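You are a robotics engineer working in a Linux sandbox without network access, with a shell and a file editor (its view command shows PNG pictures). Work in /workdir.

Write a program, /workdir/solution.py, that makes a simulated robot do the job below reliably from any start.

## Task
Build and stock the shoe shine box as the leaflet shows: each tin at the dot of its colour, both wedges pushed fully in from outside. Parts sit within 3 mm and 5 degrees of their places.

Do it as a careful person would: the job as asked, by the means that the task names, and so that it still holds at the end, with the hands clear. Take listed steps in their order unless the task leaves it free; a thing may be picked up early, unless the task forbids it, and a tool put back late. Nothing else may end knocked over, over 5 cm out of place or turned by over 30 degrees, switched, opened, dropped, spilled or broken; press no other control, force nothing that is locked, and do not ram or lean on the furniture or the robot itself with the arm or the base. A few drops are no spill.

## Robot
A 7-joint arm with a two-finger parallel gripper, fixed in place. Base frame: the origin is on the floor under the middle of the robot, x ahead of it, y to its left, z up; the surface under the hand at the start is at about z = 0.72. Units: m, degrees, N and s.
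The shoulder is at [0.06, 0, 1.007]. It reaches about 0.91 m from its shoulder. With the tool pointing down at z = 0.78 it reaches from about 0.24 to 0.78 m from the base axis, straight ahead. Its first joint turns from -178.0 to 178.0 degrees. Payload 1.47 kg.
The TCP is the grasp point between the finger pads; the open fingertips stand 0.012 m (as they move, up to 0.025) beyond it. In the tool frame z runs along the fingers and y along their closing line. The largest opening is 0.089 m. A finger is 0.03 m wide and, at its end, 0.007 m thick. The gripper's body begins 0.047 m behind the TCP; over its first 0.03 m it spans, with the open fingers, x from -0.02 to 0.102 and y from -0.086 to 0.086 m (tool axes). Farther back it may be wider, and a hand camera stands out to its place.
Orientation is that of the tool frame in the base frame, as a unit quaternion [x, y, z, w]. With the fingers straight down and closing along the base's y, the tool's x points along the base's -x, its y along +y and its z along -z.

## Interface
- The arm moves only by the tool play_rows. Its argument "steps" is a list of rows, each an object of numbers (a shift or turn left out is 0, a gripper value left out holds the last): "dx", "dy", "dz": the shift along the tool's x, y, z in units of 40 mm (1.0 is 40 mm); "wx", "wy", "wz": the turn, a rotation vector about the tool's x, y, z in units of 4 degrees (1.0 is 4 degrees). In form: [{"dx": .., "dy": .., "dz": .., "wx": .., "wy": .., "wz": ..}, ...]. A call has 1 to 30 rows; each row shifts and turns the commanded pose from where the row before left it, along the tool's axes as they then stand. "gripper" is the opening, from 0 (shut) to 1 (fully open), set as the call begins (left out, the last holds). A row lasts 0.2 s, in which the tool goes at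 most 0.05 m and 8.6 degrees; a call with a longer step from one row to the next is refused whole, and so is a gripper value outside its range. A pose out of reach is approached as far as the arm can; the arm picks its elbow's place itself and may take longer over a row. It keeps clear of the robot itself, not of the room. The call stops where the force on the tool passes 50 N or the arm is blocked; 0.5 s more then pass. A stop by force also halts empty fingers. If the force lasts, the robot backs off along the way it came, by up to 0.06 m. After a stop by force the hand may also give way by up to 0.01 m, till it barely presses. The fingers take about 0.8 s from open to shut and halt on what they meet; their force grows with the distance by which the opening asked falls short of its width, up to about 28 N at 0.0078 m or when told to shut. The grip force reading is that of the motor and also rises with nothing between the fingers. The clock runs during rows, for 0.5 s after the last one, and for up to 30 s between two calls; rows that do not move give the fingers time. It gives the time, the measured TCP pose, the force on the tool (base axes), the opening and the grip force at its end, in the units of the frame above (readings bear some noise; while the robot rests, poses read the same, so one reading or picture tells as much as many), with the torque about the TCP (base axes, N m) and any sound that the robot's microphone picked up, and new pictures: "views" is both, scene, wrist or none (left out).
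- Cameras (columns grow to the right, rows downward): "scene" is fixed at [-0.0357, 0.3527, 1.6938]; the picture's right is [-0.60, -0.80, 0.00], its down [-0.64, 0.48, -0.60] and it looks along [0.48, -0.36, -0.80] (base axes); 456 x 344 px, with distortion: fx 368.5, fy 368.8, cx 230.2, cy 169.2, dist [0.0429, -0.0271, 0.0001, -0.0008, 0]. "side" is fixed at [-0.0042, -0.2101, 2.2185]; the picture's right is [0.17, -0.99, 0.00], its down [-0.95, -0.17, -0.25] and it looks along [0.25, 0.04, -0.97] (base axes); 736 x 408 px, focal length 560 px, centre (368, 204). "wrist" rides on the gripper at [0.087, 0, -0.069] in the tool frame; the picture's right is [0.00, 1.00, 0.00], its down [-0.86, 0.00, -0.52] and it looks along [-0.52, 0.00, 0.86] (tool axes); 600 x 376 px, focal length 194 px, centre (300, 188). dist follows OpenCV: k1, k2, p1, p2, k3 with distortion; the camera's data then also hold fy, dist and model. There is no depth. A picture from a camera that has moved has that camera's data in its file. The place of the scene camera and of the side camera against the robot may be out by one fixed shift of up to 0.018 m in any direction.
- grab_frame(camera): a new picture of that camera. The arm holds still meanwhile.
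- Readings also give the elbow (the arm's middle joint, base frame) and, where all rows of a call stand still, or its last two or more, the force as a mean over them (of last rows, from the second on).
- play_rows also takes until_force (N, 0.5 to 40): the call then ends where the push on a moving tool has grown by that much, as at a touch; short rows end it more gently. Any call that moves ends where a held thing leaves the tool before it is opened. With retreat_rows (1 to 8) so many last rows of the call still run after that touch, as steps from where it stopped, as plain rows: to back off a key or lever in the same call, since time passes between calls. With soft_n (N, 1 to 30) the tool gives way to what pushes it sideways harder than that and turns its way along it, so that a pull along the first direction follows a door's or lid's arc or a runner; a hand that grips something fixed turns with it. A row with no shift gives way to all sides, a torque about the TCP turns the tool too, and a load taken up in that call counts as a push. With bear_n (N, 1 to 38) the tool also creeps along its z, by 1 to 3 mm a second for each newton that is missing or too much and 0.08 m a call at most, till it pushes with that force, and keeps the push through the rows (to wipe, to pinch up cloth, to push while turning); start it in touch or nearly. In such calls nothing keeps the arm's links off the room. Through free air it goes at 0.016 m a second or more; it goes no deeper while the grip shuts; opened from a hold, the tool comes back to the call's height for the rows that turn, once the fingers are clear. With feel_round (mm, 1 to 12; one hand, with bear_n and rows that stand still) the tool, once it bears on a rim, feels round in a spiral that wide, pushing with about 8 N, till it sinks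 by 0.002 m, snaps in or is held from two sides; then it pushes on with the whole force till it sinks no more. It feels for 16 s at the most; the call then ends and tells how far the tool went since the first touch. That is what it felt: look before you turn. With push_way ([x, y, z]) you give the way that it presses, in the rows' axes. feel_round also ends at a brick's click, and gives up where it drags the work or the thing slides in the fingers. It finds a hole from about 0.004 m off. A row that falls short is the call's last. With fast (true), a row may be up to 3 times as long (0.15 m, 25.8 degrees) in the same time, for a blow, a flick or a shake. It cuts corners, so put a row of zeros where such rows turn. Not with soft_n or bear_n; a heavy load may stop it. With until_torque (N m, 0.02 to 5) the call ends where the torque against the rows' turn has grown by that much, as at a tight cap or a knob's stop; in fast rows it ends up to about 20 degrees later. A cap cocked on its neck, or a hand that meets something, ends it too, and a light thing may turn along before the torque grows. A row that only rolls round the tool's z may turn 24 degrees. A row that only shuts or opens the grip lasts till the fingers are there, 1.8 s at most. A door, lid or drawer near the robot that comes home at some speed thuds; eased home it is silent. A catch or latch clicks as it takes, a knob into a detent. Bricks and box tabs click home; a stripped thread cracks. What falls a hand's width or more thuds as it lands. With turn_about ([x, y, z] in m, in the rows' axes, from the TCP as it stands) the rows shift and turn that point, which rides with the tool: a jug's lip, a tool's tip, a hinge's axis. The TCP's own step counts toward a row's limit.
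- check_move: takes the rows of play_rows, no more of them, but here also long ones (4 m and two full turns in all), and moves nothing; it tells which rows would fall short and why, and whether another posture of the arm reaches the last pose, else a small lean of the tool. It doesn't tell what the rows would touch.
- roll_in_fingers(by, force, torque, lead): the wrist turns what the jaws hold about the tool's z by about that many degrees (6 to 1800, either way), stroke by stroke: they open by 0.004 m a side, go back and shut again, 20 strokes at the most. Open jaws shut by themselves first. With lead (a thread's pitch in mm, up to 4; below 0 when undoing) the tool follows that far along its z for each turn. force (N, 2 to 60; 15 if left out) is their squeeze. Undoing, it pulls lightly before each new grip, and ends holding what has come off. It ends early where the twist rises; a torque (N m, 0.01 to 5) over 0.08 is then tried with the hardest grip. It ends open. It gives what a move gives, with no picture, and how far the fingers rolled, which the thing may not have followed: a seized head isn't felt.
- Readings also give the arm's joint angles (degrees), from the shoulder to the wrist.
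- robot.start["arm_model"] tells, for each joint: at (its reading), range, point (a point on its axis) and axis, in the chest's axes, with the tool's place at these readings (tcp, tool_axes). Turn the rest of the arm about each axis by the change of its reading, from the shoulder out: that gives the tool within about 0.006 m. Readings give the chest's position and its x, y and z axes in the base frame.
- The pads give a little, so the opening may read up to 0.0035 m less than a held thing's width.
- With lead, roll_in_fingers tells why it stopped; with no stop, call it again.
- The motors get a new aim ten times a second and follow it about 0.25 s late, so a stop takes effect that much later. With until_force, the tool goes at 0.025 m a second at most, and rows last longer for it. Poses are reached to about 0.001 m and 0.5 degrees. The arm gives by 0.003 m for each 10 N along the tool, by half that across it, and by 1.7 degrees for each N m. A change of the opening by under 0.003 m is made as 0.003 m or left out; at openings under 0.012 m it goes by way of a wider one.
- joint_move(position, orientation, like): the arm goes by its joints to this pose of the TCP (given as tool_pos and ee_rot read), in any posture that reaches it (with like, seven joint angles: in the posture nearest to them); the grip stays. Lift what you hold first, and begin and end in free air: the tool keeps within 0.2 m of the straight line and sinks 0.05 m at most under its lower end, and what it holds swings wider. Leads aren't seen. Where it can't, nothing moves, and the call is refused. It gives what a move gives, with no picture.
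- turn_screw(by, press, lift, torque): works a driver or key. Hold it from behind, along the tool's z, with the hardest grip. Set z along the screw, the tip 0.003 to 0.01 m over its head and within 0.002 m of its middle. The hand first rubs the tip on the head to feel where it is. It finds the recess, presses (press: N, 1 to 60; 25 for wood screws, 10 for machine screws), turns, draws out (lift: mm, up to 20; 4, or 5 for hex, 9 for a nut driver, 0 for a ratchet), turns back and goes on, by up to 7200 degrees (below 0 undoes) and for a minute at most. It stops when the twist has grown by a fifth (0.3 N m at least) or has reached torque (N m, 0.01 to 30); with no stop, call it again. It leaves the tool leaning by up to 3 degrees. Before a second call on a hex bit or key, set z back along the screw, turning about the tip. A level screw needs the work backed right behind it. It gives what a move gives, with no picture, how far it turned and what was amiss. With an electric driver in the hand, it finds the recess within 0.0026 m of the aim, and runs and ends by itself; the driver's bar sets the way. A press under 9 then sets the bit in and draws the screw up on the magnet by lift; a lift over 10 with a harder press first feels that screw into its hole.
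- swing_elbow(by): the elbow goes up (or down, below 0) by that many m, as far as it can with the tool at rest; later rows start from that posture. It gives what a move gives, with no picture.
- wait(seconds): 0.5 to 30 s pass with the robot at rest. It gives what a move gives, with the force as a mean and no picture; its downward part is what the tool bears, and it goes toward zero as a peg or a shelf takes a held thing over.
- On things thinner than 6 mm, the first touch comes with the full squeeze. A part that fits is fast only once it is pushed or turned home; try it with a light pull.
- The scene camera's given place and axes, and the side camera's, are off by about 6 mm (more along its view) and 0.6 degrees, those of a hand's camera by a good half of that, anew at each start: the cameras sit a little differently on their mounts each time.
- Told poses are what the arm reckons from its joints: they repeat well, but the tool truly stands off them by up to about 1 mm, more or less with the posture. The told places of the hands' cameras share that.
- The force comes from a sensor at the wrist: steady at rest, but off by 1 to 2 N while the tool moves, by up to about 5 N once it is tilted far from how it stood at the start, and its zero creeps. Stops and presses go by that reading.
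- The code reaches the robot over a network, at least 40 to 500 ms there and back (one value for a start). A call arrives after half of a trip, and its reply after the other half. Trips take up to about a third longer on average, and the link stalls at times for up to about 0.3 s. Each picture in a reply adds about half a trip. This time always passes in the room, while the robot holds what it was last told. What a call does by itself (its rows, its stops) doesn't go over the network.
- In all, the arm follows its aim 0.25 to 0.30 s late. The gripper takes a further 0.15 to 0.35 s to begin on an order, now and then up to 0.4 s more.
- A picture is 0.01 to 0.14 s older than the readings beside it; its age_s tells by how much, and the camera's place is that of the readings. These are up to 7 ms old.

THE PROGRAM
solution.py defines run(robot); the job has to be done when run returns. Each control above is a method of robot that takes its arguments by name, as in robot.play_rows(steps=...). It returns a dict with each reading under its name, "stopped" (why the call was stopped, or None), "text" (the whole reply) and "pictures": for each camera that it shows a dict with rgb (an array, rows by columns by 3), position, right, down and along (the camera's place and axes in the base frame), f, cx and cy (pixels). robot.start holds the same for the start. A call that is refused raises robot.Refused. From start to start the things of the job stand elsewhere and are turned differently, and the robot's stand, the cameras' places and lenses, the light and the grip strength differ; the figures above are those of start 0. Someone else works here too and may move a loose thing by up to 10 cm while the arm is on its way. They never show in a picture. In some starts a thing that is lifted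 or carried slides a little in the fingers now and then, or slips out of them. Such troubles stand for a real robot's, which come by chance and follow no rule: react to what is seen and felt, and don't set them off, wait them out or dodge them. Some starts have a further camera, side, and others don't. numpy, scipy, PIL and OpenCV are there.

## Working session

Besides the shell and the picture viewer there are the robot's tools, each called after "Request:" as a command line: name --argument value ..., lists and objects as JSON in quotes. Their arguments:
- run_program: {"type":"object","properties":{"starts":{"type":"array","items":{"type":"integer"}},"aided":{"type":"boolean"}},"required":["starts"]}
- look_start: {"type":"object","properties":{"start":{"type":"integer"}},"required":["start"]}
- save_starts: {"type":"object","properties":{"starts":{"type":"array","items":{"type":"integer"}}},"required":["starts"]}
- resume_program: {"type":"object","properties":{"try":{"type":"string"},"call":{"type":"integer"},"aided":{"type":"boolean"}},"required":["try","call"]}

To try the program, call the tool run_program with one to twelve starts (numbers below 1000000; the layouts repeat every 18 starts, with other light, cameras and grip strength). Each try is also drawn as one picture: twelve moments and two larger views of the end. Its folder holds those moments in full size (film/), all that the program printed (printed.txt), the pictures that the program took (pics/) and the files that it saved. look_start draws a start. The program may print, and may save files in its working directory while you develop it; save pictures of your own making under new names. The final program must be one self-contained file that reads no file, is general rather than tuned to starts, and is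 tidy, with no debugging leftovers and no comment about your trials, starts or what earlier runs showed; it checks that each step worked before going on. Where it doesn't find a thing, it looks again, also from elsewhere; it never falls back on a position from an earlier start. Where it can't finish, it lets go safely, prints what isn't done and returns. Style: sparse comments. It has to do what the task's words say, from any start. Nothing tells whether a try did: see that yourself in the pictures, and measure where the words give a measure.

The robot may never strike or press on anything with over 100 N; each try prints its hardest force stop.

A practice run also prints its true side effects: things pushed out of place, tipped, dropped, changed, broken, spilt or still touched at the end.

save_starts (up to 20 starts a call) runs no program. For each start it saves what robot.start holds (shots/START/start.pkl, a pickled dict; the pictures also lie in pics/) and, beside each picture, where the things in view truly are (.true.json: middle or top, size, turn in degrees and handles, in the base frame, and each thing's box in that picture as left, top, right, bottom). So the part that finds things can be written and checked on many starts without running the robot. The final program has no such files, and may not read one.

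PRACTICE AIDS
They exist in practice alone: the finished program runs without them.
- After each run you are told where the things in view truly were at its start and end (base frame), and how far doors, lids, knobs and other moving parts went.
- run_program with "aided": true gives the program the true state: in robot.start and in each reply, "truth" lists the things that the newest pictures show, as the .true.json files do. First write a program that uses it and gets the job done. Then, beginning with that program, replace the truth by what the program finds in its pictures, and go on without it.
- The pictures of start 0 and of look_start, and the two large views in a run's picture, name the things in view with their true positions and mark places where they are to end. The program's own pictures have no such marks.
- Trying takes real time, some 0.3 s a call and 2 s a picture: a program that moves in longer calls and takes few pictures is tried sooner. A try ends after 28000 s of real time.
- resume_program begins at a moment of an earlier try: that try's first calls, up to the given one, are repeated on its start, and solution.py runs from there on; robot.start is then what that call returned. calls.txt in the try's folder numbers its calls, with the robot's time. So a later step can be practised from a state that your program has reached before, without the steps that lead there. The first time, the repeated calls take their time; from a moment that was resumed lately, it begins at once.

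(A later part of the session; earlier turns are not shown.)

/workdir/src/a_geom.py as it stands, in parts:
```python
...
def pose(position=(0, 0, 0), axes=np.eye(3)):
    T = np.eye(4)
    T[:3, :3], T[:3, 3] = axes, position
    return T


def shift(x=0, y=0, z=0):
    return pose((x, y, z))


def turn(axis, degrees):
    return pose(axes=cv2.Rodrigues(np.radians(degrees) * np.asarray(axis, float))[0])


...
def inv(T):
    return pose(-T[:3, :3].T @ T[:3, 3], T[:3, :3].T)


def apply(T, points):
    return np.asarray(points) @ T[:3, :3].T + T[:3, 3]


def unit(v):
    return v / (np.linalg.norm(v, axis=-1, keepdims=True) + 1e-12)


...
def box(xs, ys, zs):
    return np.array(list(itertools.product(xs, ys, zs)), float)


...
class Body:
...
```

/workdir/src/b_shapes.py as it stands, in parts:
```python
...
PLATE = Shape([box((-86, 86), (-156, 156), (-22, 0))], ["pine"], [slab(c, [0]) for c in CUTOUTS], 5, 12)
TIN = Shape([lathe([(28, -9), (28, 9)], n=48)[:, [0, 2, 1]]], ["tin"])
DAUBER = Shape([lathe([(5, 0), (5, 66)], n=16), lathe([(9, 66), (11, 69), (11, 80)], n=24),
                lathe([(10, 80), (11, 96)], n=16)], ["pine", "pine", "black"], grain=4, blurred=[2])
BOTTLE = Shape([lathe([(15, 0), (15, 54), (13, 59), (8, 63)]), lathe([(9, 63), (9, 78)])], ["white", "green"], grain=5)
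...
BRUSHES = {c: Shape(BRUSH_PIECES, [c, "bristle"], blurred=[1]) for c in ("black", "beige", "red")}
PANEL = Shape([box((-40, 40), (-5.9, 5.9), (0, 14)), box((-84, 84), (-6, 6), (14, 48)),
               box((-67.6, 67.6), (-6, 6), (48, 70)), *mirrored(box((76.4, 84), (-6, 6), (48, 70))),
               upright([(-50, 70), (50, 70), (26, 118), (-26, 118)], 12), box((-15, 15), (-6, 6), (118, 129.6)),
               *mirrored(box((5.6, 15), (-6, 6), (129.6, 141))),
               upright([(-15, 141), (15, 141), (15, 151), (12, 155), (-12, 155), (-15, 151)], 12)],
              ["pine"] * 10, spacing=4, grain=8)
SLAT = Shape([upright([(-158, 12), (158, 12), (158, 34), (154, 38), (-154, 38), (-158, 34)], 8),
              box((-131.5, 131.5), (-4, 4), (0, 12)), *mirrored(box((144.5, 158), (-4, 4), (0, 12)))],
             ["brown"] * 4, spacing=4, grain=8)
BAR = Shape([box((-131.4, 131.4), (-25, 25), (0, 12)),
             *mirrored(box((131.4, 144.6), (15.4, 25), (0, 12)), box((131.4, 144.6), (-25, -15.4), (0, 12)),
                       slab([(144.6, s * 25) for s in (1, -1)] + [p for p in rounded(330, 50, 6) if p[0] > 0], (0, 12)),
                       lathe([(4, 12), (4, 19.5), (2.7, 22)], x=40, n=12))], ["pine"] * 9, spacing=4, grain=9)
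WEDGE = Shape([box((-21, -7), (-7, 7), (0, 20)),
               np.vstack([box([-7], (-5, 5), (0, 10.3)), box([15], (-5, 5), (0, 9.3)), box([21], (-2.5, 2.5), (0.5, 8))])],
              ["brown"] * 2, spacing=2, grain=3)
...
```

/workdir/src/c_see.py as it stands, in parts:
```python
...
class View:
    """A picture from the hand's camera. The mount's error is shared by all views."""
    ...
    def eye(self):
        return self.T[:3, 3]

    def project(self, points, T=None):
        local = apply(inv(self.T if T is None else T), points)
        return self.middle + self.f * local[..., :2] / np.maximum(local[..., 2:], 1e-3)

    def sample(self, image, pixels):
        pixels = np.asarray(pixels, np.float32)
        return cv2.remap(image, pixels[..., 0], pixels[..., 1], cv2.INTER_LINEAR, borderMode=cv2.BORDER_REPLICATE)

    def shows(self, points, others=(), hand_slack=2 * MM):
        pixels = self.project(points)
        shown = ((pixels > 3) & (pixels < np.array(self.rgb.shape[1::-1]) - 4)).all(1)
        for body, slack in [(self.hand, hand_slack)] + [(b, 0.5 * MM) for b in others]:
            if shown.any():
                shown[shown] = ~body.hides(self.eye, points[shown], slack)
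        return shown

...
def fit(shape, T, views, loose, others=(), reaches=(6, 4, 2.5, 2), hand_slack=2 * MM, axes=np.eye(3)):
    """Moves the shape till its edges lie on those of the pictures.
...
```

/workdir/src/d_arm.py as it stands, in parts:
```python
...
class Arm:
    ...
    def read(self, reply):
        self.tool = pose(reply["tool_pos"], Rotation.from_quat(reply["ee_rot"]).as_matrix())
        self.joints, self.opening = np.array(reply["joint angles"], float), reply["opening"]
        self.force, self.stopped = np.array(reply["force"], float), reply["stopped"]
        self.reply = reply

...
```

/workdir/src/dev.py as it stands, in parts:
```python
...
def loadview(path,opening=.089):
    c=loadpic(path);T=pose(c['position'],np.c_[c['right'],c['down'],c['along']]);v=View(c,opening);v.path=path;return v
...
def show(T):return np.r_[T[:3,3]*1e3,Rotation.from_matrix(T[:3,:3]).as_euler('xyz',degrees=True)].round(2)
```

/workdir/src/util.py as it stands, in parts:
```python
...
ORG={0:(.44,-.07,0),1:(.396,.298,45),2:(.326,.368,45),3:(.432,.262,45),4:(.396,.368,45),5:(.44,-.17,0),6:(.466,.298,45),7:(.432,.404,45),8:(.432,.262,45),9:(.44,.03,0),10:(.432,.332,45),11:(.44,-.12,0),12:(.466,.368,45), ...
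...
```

Request:
run_program --starts '[18,19,20,25,27,28,29,30,31,32,33,35]'

```text
start 18: the program ran to its end; ended at 34 s after 32 calls; force stops 0; side effects: none; picture: runs/008_start18/film.png
truly, at the start (base frame, m): pine end panel middle [0.525, 0.19, 0.807], turned -90.0 degrees; dark side slat middle [0.44, 0.13, 0.748], turned 0.0 degrees; dark wedge middle [0.274, 0.248, 0.739], turned -21.0 degrees; black buffing brush middle [0.325, -0.435, 0.746], turned -94.0 degrees; white cream bottle middle [0.508, -0.424, 0.768], turned 59.0 degrees; pine end panel middle [0.525, -0.33, 0.807], turned -90.0 degrees; dark side slat middle [0.44, -0.27, 0.748], turned 0.0 degrees; dark wedge middle [0.315, -0.338, 0.739], turned -90.0 degrees; beige buffing brush middle [0.395, -0.435, 0.746], turned -86.0 degrees; white cream bottle middle [0.479, -0.517, 0.768], turned 143.0 degrees; black polish tin middle [0.475, 0.265, 0.757], turned 179.0 degrees; brown polish tin middle [0.565, 0.265, 0.757], turned 179.0 degrees; red polish tin middle [0.475, 0.325, 0.757], turned 179.0 degrees; blue polish tin middle [0.565, 0.325, 0.757], turned 179.0 degrees; round polish dauber middle [0.565, -0.43, 0.777], turned -90.0 degrees; pine top bar middle [0.582, -0.07, 0.748], turned -90.0 degrees
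truly, at the end (base frame, m): pine end panel middle [0.525, 0.19, 0.807], turned -90.0 degrees; dark side slat middle [0.44, 0.13, 0.748], turned 0.0 degrees; dark wedge middle [0.274, 0.248, 0.739], turned -21.0 degrees; black buffing brush middle [0.325, -0.435, 0.746], turned -94.0 degrees; white cream bottle middle [0.508, -0.424, 0.768], turned 59.0 degrees; pine end panel middle [0.525, -0.33, 0.807], turned -90.0 degrees; dark side slat middle [0.44, -0.27, 0.748], turned 0.0 degrees; dark wedge middle [0.315, -0.338, 0.739], turned -90.0 degrees; beige buffing brush middle [0.395, -0.435, 0.746], turned -86.0 degrees; white cream bottle middle [0.479, -0.517, 0.768], turned 143.0 degrees; black polish tin middle [0.475, 0.265, 0.757], turned 179.0 degrees; brown polish tin middle [0.565, 0.265, 0.757], turned 179.0 degrees; red polish tin middle [0.475, 0.325, 0.757], turned 179.0 degrees; blue polish tin middle [0.565, 0.325, 0.757], turned 179.0 degrees; round polish dauber middle [0.565, -0.43, 0.777], turned -90.0 degrees; pine top bar middle [0.582, -0.07, 0.748], turned -90.0 degrees
t 34.0 0.5

start 19: the program ran to its end; ended at 42 s after 31 calls; force stops 0; side effects: none; picture: runs/008_start19/film.png
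truly, at the start (base frame, m): pine end panel middle [0.272, 0.541, 0.807], turned -45.0 degrees; dark side slat middle [0.254, 0.439, 0.748], turned 45.0 degrees; dark wedge middle [0.104, 0.344, 0.739], turned 1.0 degrees; black buffing brush middle [0.544, -0.031, 0.746], turned 156.0 degrees; white cream bottle middle [0.71, 0.181, 0.768], turned -170.0 degrees; pine end panel middle [0.64, 0.173, 0.807], turned -45.0 degrees; dark side slat middle [0.537, 0.156, 0.748], turned 45.0 degrees; dark wedge middle [0.384, 0.134, 0.739], turned -50.0 degrees; beige buffing brush middle [0.636, -0.117, 0.745], turned -83.0 degrees; white cream bottle middle [0.774, -0.011, 0.734], turned 177.0 degrees; black polish tin middle [0.184, 0.559, 0.757], turned -120.0 degrees; brown polish tin middle [0.247, 0.622, 0.757], turned -120.0 degrees; red polish tin middle [0.141, 0.601, 0.757], turned -120.0 degrees; blue polish tin middle [0.205, 0.665, 0.757], turned -120.0 degrees; round polish dauber middle [0.739, 0.131, 0.777], turned -45.0 degrees; pine top bar middle [0.496, 0.398, 0.748], turned -45.0 degrees
truly, at the end (base frame, m): pine end panel middle [0.272, 0.541, 0.807], turned -45.0 degrees; dark side slat middle [0.254, 0.439, 0.748], turned 45.0 degrees; dark wedge middle [0.104, 0.344, 0.739], turned 1.0 degrees; black buffing brush middle [0.544, -0.031, 0.746], turned 156.0 degrees; white cream bottle middle [0.71, 0.181, 0.768], turned -170.0 degrees; pine end panel middle [0.64, 0.173, 0.807], turned -45.0 degrees; dark side slat middle [0.537, 0.156, 0.748], turned 45.0 degrees; dark wedge middle [0.384, 0.134, 0.739], turned -50.0 degrees; beige buffing brush middle [0.636, -0.117, 0.745], turned -83.0 degrees; white cream bottle middle [0.774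, -0.011, 0.734], turned 177.0 degrees; black polish tin middle [0.184, 0.559, 0.757], turned -120.0 degrees; brown polish tin middle [0.247, 0.622, 0.757], turned -120.0 degrees; red polish tin middle [0.141, 0.601, 0.757], turned -120.0 degrees; blue polish tin middle [0.205, 0.665, 0.757], turned -120.0 degrees; round polish dauber middle [0.739, 0.131, 0.777], turned -45.0 degrees; pine top bar middle [0.496, 0.398, 0.748], turned -45.0 degrees
t 41.1 0.5

start 20: the program ran to its end; ended at 41 s after 31 calls; force stops 0; side effects: none; picture: runs/008_start20/film.png
truly, at the start (base frame, m): pine end panel middle [0.201, 0.612, 0.807], turned -45.0 degrees; dark side slat middle [0.184, 0.509, 0.748], turned 45.0 degrees; dark wedge middle [0.086, 0.335, 0.73], turned 142.0 degrees; black buffing brush middle [0.502, 0.028, 0.746], turned -49.0 degrees; white cream bottle middle [0.679, 0.133, 0.768], turned 126.0 degrees; pine end panel middle [0.569, 0.244, 0.807], turned -45.0 degrees; dark side slat middle [0.467, 0.226, 0.748], turned 45.0 degrees; dark wedge middle [0.427, 0.123, 0.739], turned -119.0 degrees; beige buffing brush middle [0.617, 0.059, 0.746], turned -119.0 degrees; white cream bottle middle [0.8, 0.143, 0.735], turned -130.0 degrees; black polish tin middle [0.113, 0.629, 0.757], turned -126.0 degrees; brown polish tin middle [0.177, 0.693, 0.757], turned -126.0 degrees; red polish tin middle [0.07, 0.672, 0.757], turned -126.0 degrees; blue polish tin middle [0.134, 0.735, 0.757], turned -126.0 degrees; round polish dauber middle [0.668, 0.202, 0.777], turned -45.0 degrees; pine top bar middle [0.425, 0.468, 0.748], turned -45.0 degrees
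truly, at the end (base frame, m): pine end panel middle [0.201, 0.612, 0.807], turned -45.0 degrees; dark side slat middle [0.184, 0.509, 0.748], turned 45.0 degrees; dark wedge middle [0.086, 0.335, 0.73], turned 142.0 degrees; black buffing brush middle [0.502, 0.028, 0.746], turned -49.0 degrees; white cream bottle middle [0.679, 0.133, 0.768], turned 126.0 degrees; pine end panel middle [0.569, 0.244, 0.807], turned -45.0 degrees; dark side slat middle [0.467, 0.226, 0.748], turned 45.0 degrees; dark wedge middle [0.427, 0.123, 0.739], turned -119.0 degrees; beige buffing brush middle [0.617, 0.059, 0.746], turned -119.0 degrees; white cream bottle middle [0.8, 0.143, 0.735], turned -130.0 degrees; black polish tin middle [0.113, 0.629, 0.757], turned -126.0 degrees; brown polish tin middle [0.177, 0.693, 0.757], turned -126.0 degrees; red polish tin middle [0.07, 0.672, 0.757], turned -126.0 degrees; blue polish tin middle [0.134, 0.735, 0.757], turned -126.0 degrees; round polish dauber middle [0.668, 0.202, 0.777], turned -45.0 degrees; pine top bar middle [0.425, 0.468, 0.748], turned -45.0 degrees
t 40.9 0.5

start 25: the program ran to its end; ended at 44 s after 31 calls; force stops 0; side effects: none; picture: runs/008_start25/film.png
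truly, at the start (base frame, m): pine end panel middle [0.307, 0.647, 0.807], turned -45.0 degrees; dark side slat middle [0.29, 0.545, 0.748], turned 45.0 degrees; dark wedge middle [0.195, 0.508, 0.739], turned -150.0 degrees; black buffing brush middle [0.663, -0.006, 0.746], turned -55.0 degrees; white cream bottle middle [0.592, 0.103, 0.768], turned -47.0 degrees; pine end panel middle [0.675, 0.28, 0.807], turned -45.0 degrees; dark side slat middle [0.573, 0.262, 0.748], turned 45.0 degrees; dark wedge middle [0.39, 0.268, 0.739], turned -46.0 degrees; beige buffing brush middle [0.672, 0.198, 0.746], turned -122.0 degrees; white cream bottle middle [0.775, 0.143, 0.768], turned -91.0 degrees; black polish tin middle [0.219, 0.665, 0.757], turned -128.0 degrees; brown polish tin middle [0.283, 0.728, 0.757], turned -128.0 degrees; red polish tin middle [0.176, 0.707, 0.757], turned -128.0 degrees; blue polish tin middle [0.24, 0.771, 0.757], turned -128.0 degrees; round polish dauber middle [0.774, 0.237, 0.777], turned -45.0 degrees; pine top bar middle [0.532, 0.504, 0.748], turned -45.0 degrees
truly, at the end (base frame, m): pine end panel middle [0.307, 0.647, 0.807], turned -45.0 degrees; dark side slat middle [0.29, 0.545, 0.748], turned 45.0 degrees; dark wedge middle [0.195, 0.508, 0.739], turned -150.0 degrees; black buffing brush middle [0.663, -0.006, 0.746], turned -55.0 degrees; white cream bottle middle [0.592, 0.103, 0.768], turned -47.0 degrees; pine end panel middle [0.675, 0.28, 0.807], turned -45.0 degrees; dark side slat middle [0.573, 0.262, 0.748], turned 45.0 degrees; dark wedge middle [0.39, 0.268, 0.739], turned -46.0 degrees; beige buffing brush middle [0.672, 0.198, 0.746], turned -122.0 degrees; white cream bottle middle [0.775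, 0.143, 0.768], turned -91.0 degrees; black polish tin middle [0.219, 0.665, 0.757], turned -128.0 degrees; brown polish tin middle [0.283, 0.728, 0.757], turned -128.0 degrees; red polish tin middle [0.176, 0.707, 0.757], turned -128.0 degrees; blue polish tin middle [0.24, 0.771, 0.757], turned -128.0 degrees; round polish dauber middle [0.774, 0.237, 0.777], turned -45.0 degrees; pine top bar middle [0.532, 0.504, 0.748], turned -45.0 degrees
t 43.6 0.5

start 27: the program ran to its end; ended at 50 s after 32 calls; force stops 0; side effects: none; picture: runs/008_start27/film.png
truly, at the start (base frame, m): pine end panel middle [0.525, 0.29, 0.807], turned -90.0 degrees; dark side slat middle [0.44, 0.23, 0.748], turned 0.0 degrees; dark wedge middle [0.255, 0.326, 0.733], turned 170.0 degrees; black buffing brush middle [0.378, -0.303, 0.746], turned -92.0 degrees; white cream bottle middle [0.453, -0.281, 0.768], turned -103.0 degrees; pine end panel middle [0.525, -0.23, 0.807], turned -90.0 degrees; dark side slat middle [0.44, -0.17, 0.748], turned 0.0 degrees; dark wedge middle [0.315, -0.238, 0.739], turned -90.0 degrees; beige buffing brush middle [0.42, -0.417, 0.746], turned 144.0 degrees; white cream bottle middle [0.536, -0.41, 0.768], turned 123.0 degrees; black polish tin middle [0.475, 0.365, 0.757], turned -175.0 degrees; brown polish tin middle [0.565, 0.365, 0.757], turned -175.0 degrees; red polish tin middle [0.475, 0.425, 0.757], turned -175.0 degrees; blue polish tin middle [0.565, 0.425, 0.757], turned -175.0 degrees; round polish dauber middle [0.565, -0.33, 0.777], turned -90.0 degrees; pine top bar middle [0.582, 0.03, 0.748], turned -90.0 degrees
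truly, at the end (base frame, m): pine end panel middle [0.525, 0.29, 0.807], turned -90.0 degrees; dark side slat middle [0.44, 0.23, 0.748], turned 0.0 degrees; dark wedge middle [0.255, 0.326, 0.733], turned 170.0 degrees; black buffing brush middle [0.378, -0.303, 0.746], turned -92.0 degrees; white cream bottle middle [0.453, -0.281, 0.768], turned -103.0 degrees; pine end panel middle [0.525, -0.23, 0.807], turned -90.0 degrees; dark side slat middle [0.44, -0.17, 0.748], turned 0.0 degrees; dark wedge middle [0.315, -0.238, 0.739], turned -90.0 degrees; beige buffing brush middle [0.42, -0.417, 0.746], turned 144.0 degrees; white cream bottle middle [0.536, -0.41, 0.768], turned 123.0 degrees; black polish tin middle [0.475, 0.365, 0.757], turned -175.0 degrees; brown polish tin middle [0.565, 0.365, 0.757], turned -175.0 degrees; red polish tin middle [0.475, 0.425, 0.757], turned -175.0 degrees; blue polish tin middle [0.565, 0.425, 0.757], turned -175.0 degrees; round polish dauber middle [0.565, -0.33, 0.777], turned -90.0 degrees; pine top bar middle [0.582, 0.03, 0.748], turned -90.0 degrees
t 48.8 0.5

start 28: the program ran to its end; ended at 36 s after 31 calls; force stops 0; side effects: none; picture: runs/008_start28/film.png
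truly, at the start (base frame, m): pine end panel middle [0.308, 0.576, 0.807], turned -45.0 degrees; dark side slat middle [0.29, 0.474, 0.748], turned 45.0 degrees; dark wedge middle [0.219, 0.347, 0.739], turned -113.0 degrees; black buffing brush middle [0.663, -0.06, 0.746], turned -131.0 degrees; white cream bottle middle [0.728, 0.146, 0.768], turned -137.0 degrees; pine end panel middle [0.675, 0.209, 0.807], turned -45.0 degrees; dark side slat middle [0.573, 0.191, 0.748], turned 45.0 degrees; dark wedge middle [0.577, 0.091, 0.739], turned -72.0 degrees; beige buffing brush middle [0.88, 0.088, 0.736], turned -130.0 degrees; white cream bottle middle [0.591, -0.01, 0.768], turned -16.0 degrees; black polish tin middle [0.219, 0.594, 0.757], turned -123.0 degrees; brown polish tin middle [0.283, 0.658, 0.757], turned -123.0 degrees; red polish tin middle [0.177, 0.636, 0.757], turned -123.0 degrees; blue polish tin middle [0.24, 0.7, 0.757], turned -123.0 degrees; round polish dauber middle [0.774, 0.166, 0.777], turned -45.0 degrees; pine top bar middle [0.532, 0.433, 0.748], turned -45.0 degrees
truly, at the end (base frame, m): pine end panel middle [0.308, 0.576, 0.807], turned -45.0 degrees; dark side slat middle [0.29, 0.474, 0.748], turned 45.0 degrees; dark wedge middle [0.219, 0.347, 0.739], turned -113.0 degrees; black buffing brush middle [0.663, -0.06, 0.746], turned -131.0 degrees; white cream bottle middle [0.728, 0.146, 0.768], turned -137.0 degrees; pine end panel middle [0.675, 0.209, 0.807], turned -45.0 degrees; dark side slat middle [0.573, 0.191, 0.748], turned 45.0 degrees; dark wedge middle [0.577, 0.091, 0.739], turned -72.0 degrees; beige buffing brush middle [0.88, 0.088, 0.736], turned -130.0 degrees; white cream bottle middle [0.591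, -0.01, 0.768], turned -16.0 degrees; black polish tin middle [0.219, 0.594, 0.757], turned -123.0 degrees; brown polish tin middle [0.283, 0.658, 0.757], turned -123.0 degrees; red polish tin middle [0.177, 0.636, 0.757], turned -123.0 degrees; blue polish tin middle [0.24, 0.7, 0.757], turned -123.0 degrees; round polish dauber middle [0.774, 0.166, 0.777], turned -45.0 degrees; pine top bar middle [0.532, 0.433, 0.748], turned -45.0 degrees
t 36.1 0.5

start 29: the program ran to its end; ended at 39 s after 31 calls; force stops 0; side effects: none; picture: runs/008_start29/film.png
truly, at the start (base frame, m): pine end panel middle [0.525, 0.14, 0.807], turned -90.0 degrees; dark side slat middle [0.44, 0.08, 0.748], turned 0.0 degrees; dark wedge middle [0.255, 0.159, 0.733], turned 177.0 degrees; black buffing brush middle [0.462, -0.605, 0.736], turned 3.0 degrees; white cream bottle middle [0.557, -0.556, 0.768], turned -142.0 degrees; pine end panel middle [0.525, -0.38, 0.807], turned -90.0 degrees; dark side slat middle [0.44, -0.32, 0.748], turned 0.0 degrees; dark wedge middle [0.399, -0.39, 0.739], turned -57.0 degrees; beige buffing brush middle [0.373, -0.488, 0.746], turned -172.0 degrees; white cream bottle middle [0.549, -0.427, 0.768], turned -41.0 degrees; black polish tin middle [0.475, 0.215, 0.757], turned -173.0 degrees; brown polish tin middle [0.565, 0.215, 0.757], turned -173.0 degrees; red polish tin middle [0.475, 0.275, 0.757], turned -173.0 degrees; blue polish tin middle [0.565, 0.275, 0.757], turned -173.0 degrees; round polish dauber middle [0.565, -0.48, 0.777], turned -90.0 degrees; pine top bar middle [0.582, -0.12, 0.748], turned -90.0 degrees
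truly, at the end (base frame, m): pine end panel middle [0.525, 0.14, 0.807], turned -90.0 degrees; dark side slat middle [0.44, 0.08, 0.748], turned 0.0 degrees; dark wedge middle [0.255, 0.159, 0.733], turned 177.0 degrees; black buffing brush middle [0.462, -0.605, 0.736], turned 3.0 degrees; white cream bottle middle [0.557, -0.556, 0.768], turned -142.0 degrees; pine end panel middle [0.525, -0.38, 0.807], turned -90.0 degrees; dark side slat middle [0.44, -0.32, 0.748], turned 0.0 degrees; dark wedge middle [0.399, -0.39, 0.739], turned -57.0 degrees; beige buffing brush middle [0.373, -0.488, 0.746], turned -172.0 degrees; white cream bottle middle [0.549, -0.427, 0.768], turned -41.0 degrees; black polish tin middle [0.475, 0.215, 0.757], turned -173.0 degrees; brown polish tin middle [0.565, 0.215, 0.757], turned -173.0 degrees; red polish tin middle [0.475, 0.275, 0.757], turned -173.0 degrees; blue polish tin middle [0.565, 0.275, 0.757], turned -173.0 degrees; round polish dauber middle [0.565, -0.48, 0.777], turned -90.0 degrees; pine top bar middle [0.582, -0.12, 0.748], turned -90.0 degrees
t 39.0 0.5

start 30: the program ran to its end; ended at 39 s after 32 calls; force stops 0; side effects: none; picture: runs/008_start30/film.png
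truly, at the start (base frame, m): pine end panel middle [0.343, 0.612, 0.807], turned -45.0 degrees; dark side slat middle [0.325, 0.509, 0.748], turned 45.0 degrees; dark wedge middle [0.131, 0.468, 0.739], turned -152.0 degrees; black buffing brush middle [0.749, 0.133, 0.746], turned 140.0 degrees; white cream bottle middle [0.772, -0.02, 0.737], turned 64.0 degrees; pine end panel middle [0.711, 0.244, 0.807], turned -45.0 degrees; dark side slat middle [0.608, 0.227, 0.748], turned 45.0 degrees; dark wedge middle [0.592, 0.093, 0.739], turned 73.0 degrees; beige buffing brush middle [0.439, 0.206, 0.746], turned 148.0 degrees; white cream bottle middle [0.847, 0.053, 0.735], turned 24.0 degrees; black polish tin middle [0.254, 0.629, 0.757], turned -115.0 degrees; brown polish tin middle [0.318, 0.693, 0.757], turned -115.0 degrees; red polish tin middle [0.212, 0.672, 0.757], turned -115.0 degrees; blue polish tin middle [0.275, 0.736, 0.757], turned -115.0 degrees; round polish dauber middle [0.81, 0.202, 0.777], turned -45.0 degrees; pine top bar middle [0.567, 0.468, 0.748], turned -45.0 degrees
truly, at the end (base frame, m): pine end panel middle [0.343, 0.612, 0.807], turned -45.0 degrees; dark side slat middle [0.325, 0.509, 0.748], turned 45.0 degrees; dark wedge middle [0.131, 0.468, 0.739], turned -152.0 degrees; black buffing brush middle [0.749, 0.133, 0.746], turned 140.0 degrees; white cream bottle middle [0.772, -0.02, 0.737], turned 64.0 degrees; pine end panel middle [0.711, 0.244, 0.807], turned -45.0 degrees; dark side slat middle [0.608, 0.227, 0.748], turned 45.0 degrees; dark wedge middle [0.592, 0.093, 0.739], turned 73.0 degrees; beige buffing brush middle [0.439, 0.206, 0.746], turned 148.0 degrees; white cream bottle middle [0.847, 0.053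, 0.735], turned 24.0 degrees; black polish tin middle [0.254, 0.629, 0.757], turned -115.0 degrees; brown polish tin middle [0.318, 0.693, 0.757], turned -115.0 degrees; red polish tin middle [0.212, 0.672, 0.757], turned -115.0 degrees; blue polish tin middle [0.275, 0.736, 0.757], turned -115.0 degrees; round polish dauber middle [0.81, 0.202, 0.777], turned -45.0 degrees; pine top bar middle [0.567, 0.468, 0.748], turned -45.0 degrees
t 38.8 0.5

start 31: the program ran to its end; ended at 38 s after 31 calls; force stops 0; side effects: none; picture: runs/008_start31/film.png
truly, at the start (base frame, m): pine end panel middle [0.525, 0.24, 0.807], turned -90.0 degrees; dark side slat middle [0.44, 0.18, 0.748], turned 0.0 degrees; dark wedge middle [0.277, 0.125, 0.739], turned 24.0 degrees; black buffing brush middle [0.31, -0.374, 0.746], turned 12.0 degrees; white cream bottle middle [0.441, -0.389, 0.768], turned -158.0 degrees; pine end panel middle [0.525, -0.28, 0.807], turned -90.0 degrees; dark side slat middle [0.44, -0.22, 0.748], turned 0.0 degrees; dark wedge middle [0.378, -0.312, 0.739], turned 158.0 degrees; beige buffing brush middle [0.305, -0.462, 0.746], turned -21.0 degrees; white cream bottle middle [0.365, -0.256, 0.768], turned 98.0 degrees; black polish tin middle [0.475, 0.315, 0.757], turned -169.0 degrees; brown polish tin middle [0.565, 0.315, 0.757], turned -169.0 degrees; red polish tin middle [0.475, 0.375, 0.757], turned -169.0 degrees; blue polish tin middle [0.565, 0.375, 0.757], turned -169.0 degrees; round polish dauber middle [0.565, -0.38, 0.777], turned -90.0 degrees; pine top bar middle [0.582, -0.02, 0.748], turned -90.0 degrees
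truly, at the end (base frame, m): pine end panel middle [0.525, 0.24, 0.807], turned -90.0 degrees; dark side slat middle [0.44, 0.18, 0.748], turned 0.0 degrees; dark wedge middle [0.277, 0.125, 0.739], turned 24.0 degrees; black buffing brush middle [0.31, -0.374, 0.746], turned 12.0 degrees; white cream bottle middle [0.441, -0.389, 0.768], turned -158.0 degrees; pine end panel middle [0.525, -0.28, 0.807], turned -90.0 degrees; dark side slat middle [0.44, -0.22, 0.748], turned 0.0 degrees; dark wedge middle [0.378, -0.312, 0.739], turned 158.0 degrees; beige buffing brush middle [0.305, -0.462, 0.746], turned -21.0 degrees; white cream bottle middle [0.365, -0.256, 0.768], turned 98.0 degrees; black polish tin middle [0.475, 0.315, 0.757], turned -169.0 degrees; brown polish tin middle [0.565, 0.315, 0.757], turned -169.0 degrees; red polish tin middle [0.475, 0.375, 0.757], turned -169.0 degrees; blue polish tin middle [0.565, 0.375, 0.757], turned -169.0 degrees; round polish dauber middle [0.565, -0.38, 0.777], turned -90.0 degrees; pine top bar middle [0.582, -0.02, 0.748], turned -90.0 degrees
t 37.5 0.5

start 32: the program ran to its end; ended at 38 s after 32 calls; force stops 0; side effects: none; picture: runs/008_start32/film.png
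truly, at the start (base frame, m): pine end panel middle [0.525, 0.29, 0.807], turned -90.0 degrees; dark side slat middle [0.44, 0.23, 0.748], turned 0.0 degrees; dark wedge middle [0.312, 0.268, 0.739], turned -169.0 degrees; black buffing brush middle [0.311, -0.427, 0.746], turned 63.0 degrees; white cream bottle middle [0.407, -0.222, 0.768], turned 104.0 degrees; pine end panel middle [0.525, -0.23, 0.807], turned -90.0 degrees; dark side slat middle [0.44, -0.17, 0.748], turned 0.0 degrees; dark wedge middle [0.31, -0.094, 0.739], turned 86.0 degrees; beige buffing brush middle [0.448, -0.32, 0.746], turned 134.0 degrees; white cream bottle middle [0.574, -0.391, 0.768], turned -8.0 degrees; black polish tin middle [0.475, 0.365, 0.757], turned -174.0 degrees; brown polish tin middle [0.565, 0.365, 0.757], turned -174.0 degrees; red polish tin middle [0.475, 0.425, 0.757], turned -174.0 degrees; blue polish tin middle [0.565, 0.425, 0.757], turned -174.0 degrees; round polish dauber middle [0.565, -0.33, 0.777], turned -90.0 degrees; pine top bar middle [0.582, 0.03, 0.748], turned -90.0 degrees
truly, at the end (base frame, m): pine end panel middle [0.525, 0.29, 0.807], turned -90.0 degrees; dark side slat middle [0.44, 0.23, 0.748], turned 0.0 degrees; dark wedge middle [0.312, 0.268, 0.739], turned -169.0 degrees; black buffing brush middle [0.311, -0.427, 0.746], turned 63.0 degrees; white cream bottle middle [0.407, -0.222, 0.768], turned 104.0 degrees; pine end panel middle [0.525, -0.23, 0.807], turned -90.0 degrees; dark side slat middle [0.44, -0.17, 0.748], turned 0.0 degrees; dark wedge middle [0.31, -0.094, 0.739], turned 86.0 degrees; beige buffing brush middle [0.448, -0.32, 0.746], turned 134.0 degrees; white cream bottle middle [0.574, -0.391,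 0.768], turned -8.0 degrees; black polish tin middle [0.475, 0.365, 0.757], turned -174.0 degrees; brown polish tin middle [0.565, 0.365, 0.757], turned -174.0 degrees; red polish tin middle [0.475, 0.425, 0.757], turned -174.0 degrees; blue polish tin middle [0.565, 0.425, 0.757], turned -174.0 degrees; round polish dauber middle [0.565, -0.33, 0.777], turned -90.0 degrees; pine top bar middle [0.582, 0.03, 0.748], turned -90.0 degrees
t 37.6 0.5

start 33: the program ran to its end; ended at 35 s after 31 calls; force stops 0; side effects: none; picture: runs/008_start33/film.png
truly, at the start (base frame, m): pine end panel middle [0.343, 0.541, 0.807], turned -45.0 degrees; dark side slat middle [0.325, 0.439, 0.748], turned 45.0 degrees; dark wedge middle [0.144, 0.424, 0.739], turned -60.0 degrees; black buffing brush middle [0.643, -0.042, 0.746], turned -49.0 degrees; white cream bottle middle [0.775, -0.089, 0.737], turned -117.0 degrees; pine end panel middle [0.711, 0.174, 0.807], turned -45.0 degrees; dark side slat middle [0.608, 0.156, 0.748], turned 45.0 degrees; dark wedge middle [0.602, 0.033, 0.739], turned 71.0 degrees; beige buffing brush middle [0.79, 0.017, 0.746], turned -149.0 degrees; white cream bottle middle [0.853, 0.113, 0.768], turned -25.0 degrees; black polish tin middle [0.254, 0.559, 0.757], turned -126.0 degrees; brown polish tin middle [0.318, 0.622, 0.757], turned -126.0 degrees; red polish tin middle [0.212, 0.601, 0.757], turned -126.0 degrees; blue polish tin middle [0.276, 0.665, 0.757], turned -126.0 degrees; round polish dauber middle [0.81, 0.131, 0.777], turned -45.0 degrees; pine top bar middle [0.584, 0.436, 0.744], turned 154.0 degrees
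truly, at the end (base frame, m): pine end panel middle [0.343, 0.541, 0.807], turned -45.0 degrees; dark side slat middle [0.325, 0.439, 0.748], turned 45.0 degrees; dark wedge middle [0.144, 0.424, 0.739], turned -60.0 degrees; black buffing brush middle [0.643, -0.042, 0.746], turned -49.0 degrees; white cream bottle middle [0.775, -0.089, 0.737], turned -117.0 degrees; pine end panel middle [0.711, 0.174, 0.807], turned -45.0 degrees; dark side slat middle [0.608, 0.156, 0.748], turned 45.0 degrees; dark wedge middle [0.602, 0.033, 0.739], turned 71.0 degrees; beige buffing brush middle [0.79, 0.017, 0.746], turned -149.0 degrees; white cream bottle middle [0.853, 0.113, 0.768], turned -25.0 degrees; black polish tin middle [0.254, 0.559, 0.757], turned -126.0 degrees; brown polish tin middle [0.318, 0.622, 0.757], turned -126.0 degrees; red polish tin middle [0.212, 0.601, 0.757], turned -126.0 degrees; blue polish tin middle [0.276, 0.665, 0.757], turned -126.0 degrees; round polish dauber middle [0.81, 0.131, 0.777], turned -45.0 degrees; pine top bar middle [0.584, 0.436, 0.744], turned 154.0 degrees
t 34.6 0.5

start 35: the program ran to its end; ended at 40 s after 31 calls; force stops 0; side effects: none; picture: runs/008_start35/film.png
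truly, at the start (base frame, m): pine end panel middle [0.237, 0.647, 0.807], turned -45.0 degrees; dark side slat middle [0.219, 0.545, 0.748], turned 45.0 degrees; dark wedge middle [0.044, 0.524, 0.739], turned 116.0 degrees; black buffing brush middle [0.774, 0.191, 0.746], turned 133.0 degrees; white cream bottle middle [0.634, 0.015, 0.759], turned 70.0 degrees; pine end panel middle [0.604, 0.28, 0.807], turned -45.0 degrees; dark side slat middle [0.502, 0.262, 0.748], turned 45.0 degrees; dark wedge middle [0.508, 0.175, 0.739], turned 156.0 degrees; beige buffing brush middle [0.648, 0.086, 0.746], turned 123.0 degrees; white cream bottle middle [0.515, 0.108, 0.768], turned 127.0 degrees; black polish tin middle [0.148, 0.665, 0.757], turned -125.0 degrees; brown polish tin middle [0.212, 0.728, 0.757], turned -125.0 degrees; red polish tin middle [0.106, 0.707, 0.757], turned -125.0 degrees; blue polish tin middle [0.169, 0.771, 0.757], turned -125.0 degrees; round polish dauber middle [0.703, 0.237, 0.777], turned -45.0 degrees; pine top bar middle [0.461, 0.504, 0.748], turned -45.0 degrees
truly, at the end (base frame, m): pine end panel middle [0.237, 0.647, 0.807], turned -45.0 degrees; dark side slat middle [0.219, 0.545, 0.748], turned 45.0 degrees; dark wedge middle [0.044, 0.524, 0.739], turned 116.0 degrees; black buffing brush middle [0.774, 0.191, 0.746], turned 133.0 degrees; white cream bottle middle [0.634, 0.015, 0.759], turned 70.0 degrees; pine end panel middle [0.604, 0.28, 0.807], turned -45.0 degrees; dark side slat middle [0.502, 0.262, 0.748], turned 45.0 degrees; dark wedge middle [0.508, 0.175, 0.739], turned 156.0 degrees; beige buffing brush middle [0.648, 0.086, 0.746], turned 123.0 degrees; white cream bottle middle [0.515, 0.108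, 0.768], turned 127.0 degrees; black polish tin middle [0.148, 0.665, 0.757], turned -125.0 degrees; brown polish tin middle [0.212, 0.728, 0.757], turned -125.0 degrees; red polish tin middle [0.106, 0.707, 0.757], turned -125.0 degrees; blue polish tin middle [0.169, 0.771, 0.757], turned -125.0 degrees; round polish dauber middle [0.703, 0.237, 0.777], turned -45.0 degrees; pine top bar middle [0.461, 0.504, 0.748], turned -45.0 degrees
t 39.7 0.5
```

```bash
cd /workdir; cat >> src/dev.py <<'E'
def surveys(): return sorted(glob.glob('/workdir/runs/00[78]_start*'),key=lambda d:int(d.split('start')[-1])%18)
def layout(d): return int(d.rstrip('/').split('start')[-1])%18
def load_run(d): return [loadview(p) for p in sorted(glob.glob(d+'/pics/*wrist.png'))]
def truth(n):
    seen={}
    for f in glob.glob(f'/workdir/shots/{n}/pics/*.true.json'):
        for t in json.load(open(f))['things']: seen[(t['name'],tuple(np.round(t['centre'],2)))]=t
    return list(seen.values())
E
cat > src/t4.py <<'E'
exec(open('/workdir/src/dev.py').read())
import time
C={}
for d in surveys():
    n=layout(d);V=load_run(d);x,y,a=ORG[n];W=shift(x,y,.751)@turn(Z,a);View.mount=np.eye(4);t=time.time()
    T,q,k=fit(PLATE,W@shift(-.003),V[3:7],[10,10,5,1,1,3],reaches=(12,8,5))
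    T,q,k=fit(PLATE,T,V[2:],[5,5,5,.3,.3,2,4,4,4,.4,.4,.4],reaches=(6,4,2.5,2,2));M=View.mount
    qs=[fit(PLATE,T,[v],[.01]*6,reaches=(2,))[1] for v in V[2:]]
    per=np.array([show(inv(T)@fit(PLATE,T,[v],[2,2,.01,.01,.01,.5],reaches=(3,2))[0])[[0,1,5]] for v in V[3:7]+V[9:13]])
    print(n,show(inv(W)@T),'mount',show(M),round(q,2),'per-view sd',per.std(0).round(2),round(time.time()-t,1));C[n]=(T,M)
pickle.dump(C,open('v/cal.pkl','wb'))
E
python src/t4.py
```

```text
0 [-4.81 -0.21  0.64  0.03  0.07 -0.02] mount [-0.39 -1.85  4.25  0.01 -0.19 -0.05] 0.91 per-view sd [0.19 0.12 0.03] 0.4
1 [-5.63 -1.    1.67  0.07  0.09  0.02] mount [ 1.74  1.2  -4.71  0.02  0.05  0.01] 0.91 per-view sd [0.19 0.15 0.02] 0.4
2 [-6.06 -0.03 -0.66  0.    0.03 -0.01] mount [ 5.31 -1.52 -1.66 -0.35  0.06 -0.12] 0.91 per-view sd [0.13 0.11 0.03] 0.4
5 [-5.39 -0.23 -0.13  0.01  0.03 -0.06] mount [-2.    0.24 -2.99 -0.2   0.1   0.08] 0.94 per-view sd [0.13 0.09 0.02] 0.4
7 [-6.77  0.76  0.61  0.    0.02  0.05] mount [ 0.98 -0.47  7.62 -0.18 -0.13  0.13] 0.91 per-view sd [0.15 0.06 0.01] 0.4
9 [-4.3  -0.03  0.9  -0.03 -0.1   0.03] mount [ 1.78 -1.5  -4.13  0.21  0.55 -0.05] 0.92 per-view sd [0.12 0.12 0.01] 0.4
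10 [-5.51  1.03  1.38  0.02 -0.03 -0.03] mount [-0.41 -2.14 -1.74 -0.23  0.07 -0.04] 0.9 per-view sd [0.29 0.15 0.04] 0.4
11 [-4.4  -0.09  1.83 -0.08  0.01  0.04] mount [ 0.15 -4.04  1.52  0.42  0.13  0.09] 0.9 per-view sd [0.13 0.25 0.02] 0.4
12 [-4.95 -0.77  0.31  0.02  0.1  -0.05] mount [-0.87  1.36  3.41 -0.05  0.11  0.14] 0.91 per-view sd [0.14 0.15 0.03] 0.4
13 [-6.09 -0.83  1.97 -0.01  0.06  0.02] mount [-0.64  0.24  3.25  0.09  0.06  0.01] 0.92 per-view sd [0.17 0.11 0.02] 0.4
14 [-5.57  0.22 -0.31 -0.01  0.08  0.03] mount [ 1.96 -0.13 -4.95  0.23 -0.1  -0.09] 0.92 per-view sd [0.13 0.1  0.02] 0.4
15 [-5.01 -1.15  0.63  0.03  0.06 -0.03] mount [ 3.1  -0.78  3.01  0.15  0.08 -0.37] 0.93 per-view sd [0.1  0.09 0.01] 0.4
16 [-4.68  0.22 -0.32  0.02  0.01 -0.01] mount [-4.18 -0.24 -7.49 -0.38  0.06 -0.09] 0.91 per-view sd [0.18 0.09 0.03] 0.3
17 [-4.82 -2.17  2.38  0.02 -0.04  0.01] mount [ 1.78  1.69 -7.77  0.21 -0.27  0.1 ] 0.9 per-view sd [0.09 0.1  0.02] 0.3
```

```bash
cd /workdir; cat > src/t5.py <<'E'
exec(open('/workdir/src/dev.py').read())
C=pickle.load(open('v/cal.pkl','rb'))
def true_bodies(n,dz):
    out=[]
    for t in truth(n):
        nm=t['name'];c=np.array(t['centre'])+[0,0,dz];R=turn(Z,t['yaw'])
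        if 'tin' in nm: S=TIN;R=turn(Z,ORG[n][2])
        elif t['tilt']>2: continue
        elif 'panel' in nm:S=PANEL;R=R@turn(Z,90)
        elif 'slat' in nm:S=SLAT
        elif 'bar' in nm:S=BAR
        elif 'wedge' in nm:S=WEDGE
        elif 'bottle' in nm:S=BOTTLE
        elif 'dauber' in nm:S=DAUBER
        else:S=BRUSHES[nm.split()[0]]
        out.append(Body(nm,S,pose(c)@R@pose(-S.centre)))
    return out
if __name__=='__main__':
  D={}
  for d in surveys():
    n=layout(d);V=load_run(d)[3:];P,View.mount=C[n];B=true_bodies(n,P[2,3]-.751)
    B.append(Body('plate',PLATE,P))
    def samp(pts,nrm,others):
        o=[]
        for v in V:
            ok=v.shows(pts,others)&((unit(v.eye-pts)*nrm).sum(1)>.3)&(np.linalg.norm(v.eye-pts,axis=1)<.45)
            if ok.any():o.append(v.sample(v.linear,v.project(pts[ok])[None])[0])
        return np.vstack(o) if o else np.zeros((0,3))
    top=PLATE.normal[:,2]>.9
    ref=np.median(samp(apply(P,PLATE.skin[top]),Z,B[:-1]),0)
    g=box(np.arange(-.16,.16,.02),np.arange(-.43,.43,.02),[-.022]);mat=samp(apply(P,g),Z,B)
    print(n,'plate',(255*ref**(1/2.2)).round(),'mat/plate',(np.median(mat,0)/ref).round(3))
    D.setdefault('mat',[]).append(mat/ref)
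    g=box(np.arange(.19,.22,.01),np.arange(-.43,.43,.02),[-.031]);D.setdefault('table',[]).append(samp(apply(P,g),Z,B)/ref)
    for b in B:
        for col in set(b.shape.colour):
            m=(b.shape.colour==col)
            D.setdefault(b.name+'/'+col,[]).append(samp(apply(b.T,b.shape.skin[m]),b.shape.normal[m]@b.T[:3,:3].T,[o for o in B if o is not b])/ref)
  pickle.dump(D,open('v/col.pkl','wb'))
  for k,L in sorted(D.items()):
    A=np.log(np.vstack(L)+.01);f=np.c_[A[:,0]-A[:,1],A[:,2]-A[:,1],A.mean(1)]
    print(f'{k:30s}',*[np.percentile(f[:,i],[10,50,90]).round(2) for i in range(3)])
E
python src/t5.py
```

```text
0 plate [204. 147.  95.] mat/plate [0.096 0.152 0.365]
1 plate [215. 174. 118.] mat/plate [0.102 0.172 0.424]
2 plate [222. 172. 114.] mat/plate [0.102 0.166 0.403]
5 plate [221. 179. 122.] mat/plate [0.097 0.164 0.403]
7 plate [224. 180. 119.] mat/plate [0.102 0.168 0.413]
9 plate [213. 164. 101.] mat/plate [0.098 0.163 0.405]
10 plate [198. 162. 105.] mat/plate [0.105 0.179 0.45 ]
11 plate [218. 172. 107.] mat/plate [0.102 0.17  0.416]
12 plate [185. 152. 102.] mat/plate [0.1   0.168 0.428]
13 plate [232. 179. 116.] mat/plate [0.104 0.171 0.42 ]
14 plate [223. 172. 108.] mat/plate [0.092 0.152 0.37 ]
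15 plate [190. 160. 107.] mat/plate [0.112 0.193 0.487]
16 plate [198. 159. 103.] mat/plate [0.101 0.169 0.423]
17 plate [245. 190. 122.] mat/plate [0.107 0.175 0.432]
beige buffing brush/beige      [-0.18 -0.1   0.01] [-0.03  0.27  0.38] [-1.71  0.12  0.44]
beige buffing brush/bristle    [-0.37 -0.2   0.02] [-0.11  0.17  0.58] [-3.78 -2.47 -1.41]
black buffing brush/black      [-0.44 -0.36 -0.15] [0.42 0.76 0.86] [-3.66 -2.58 -1.83]
black buffing brush/bristle    [-0.43 -0.22 -0.01] [0.04 0.55 0.83] [-4.5  -3.67 -2.64]
black polish tin/tin           [-0.42 -0.21  0.06] [-0.06  0.48  0.76] [-4.04 -2.82 -1.45]
blue polish tin/tin            [-1.3  -0.95 -0.39] [0.86 1.91 2.23] [-2.35 -1.48 -0.52]
brown polish tin/tin           [-0.16  0.45  0.72] [-0.64 -0.13  0.32] [-2.8  -1.91 -0.76]
dark side slat/brown           [-0.01  0.24  0.37] [-0.28 -0.02  0.37] [-3.88 -3.01 -1.37]
dark wedge/brown               [-0.47  0.12  0.29] [-0.08  0.25  0.89] [-3.43 -2.05 -1.33]
mat                            [-0.54 -0.49 -0.22] [0.5  0.89 0.94] [-2.78 -1.59 -1.18]
pine end panel/pine            [-0.03  0.13  0.29] [-0.48 -0.23  0.06] [-2.36 -1.31 -0.53]
pine top bar/pine              [-0.14 -0.01  0.1 ] [-0.19  0.05  0.32] [-1.39  0.04  0.39]
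plate/pine                     [-0.15 -0.02  0.17] [-0.25  0.04  0.21] [-1.65 -0.02  0.4 ]
red polish tin/tin             [0.27 1.76 2.3 ] [0.15 0.47 0.75] [-2.78 -1.8  -0.84]
round polish dauber/black      [-0.36 -0.04  0.12] [-0.15  0.16  0.73] [-4.35 -3.51 -1.24]
round polish dauber/pine       [-0.15  0.06  0.23] [-0.43 -0.09  0.45] [-2.67 -1.74 -0.79]
table                          [-0.03  0.03  0.11] [-0.01  0.14  0.29] [-0.74 -0.36 -0.05]
white cream bottle/green       [-2.49 -2.01 -1.05] [-0.48 -0.25  0.13] [-2.48 -1.27 -0.77]
white cream bottle/white       [-0.52 -0.42 -0.31] [0.38 0.64 0.8 ] [-1.59 -0.32  0.63]
```

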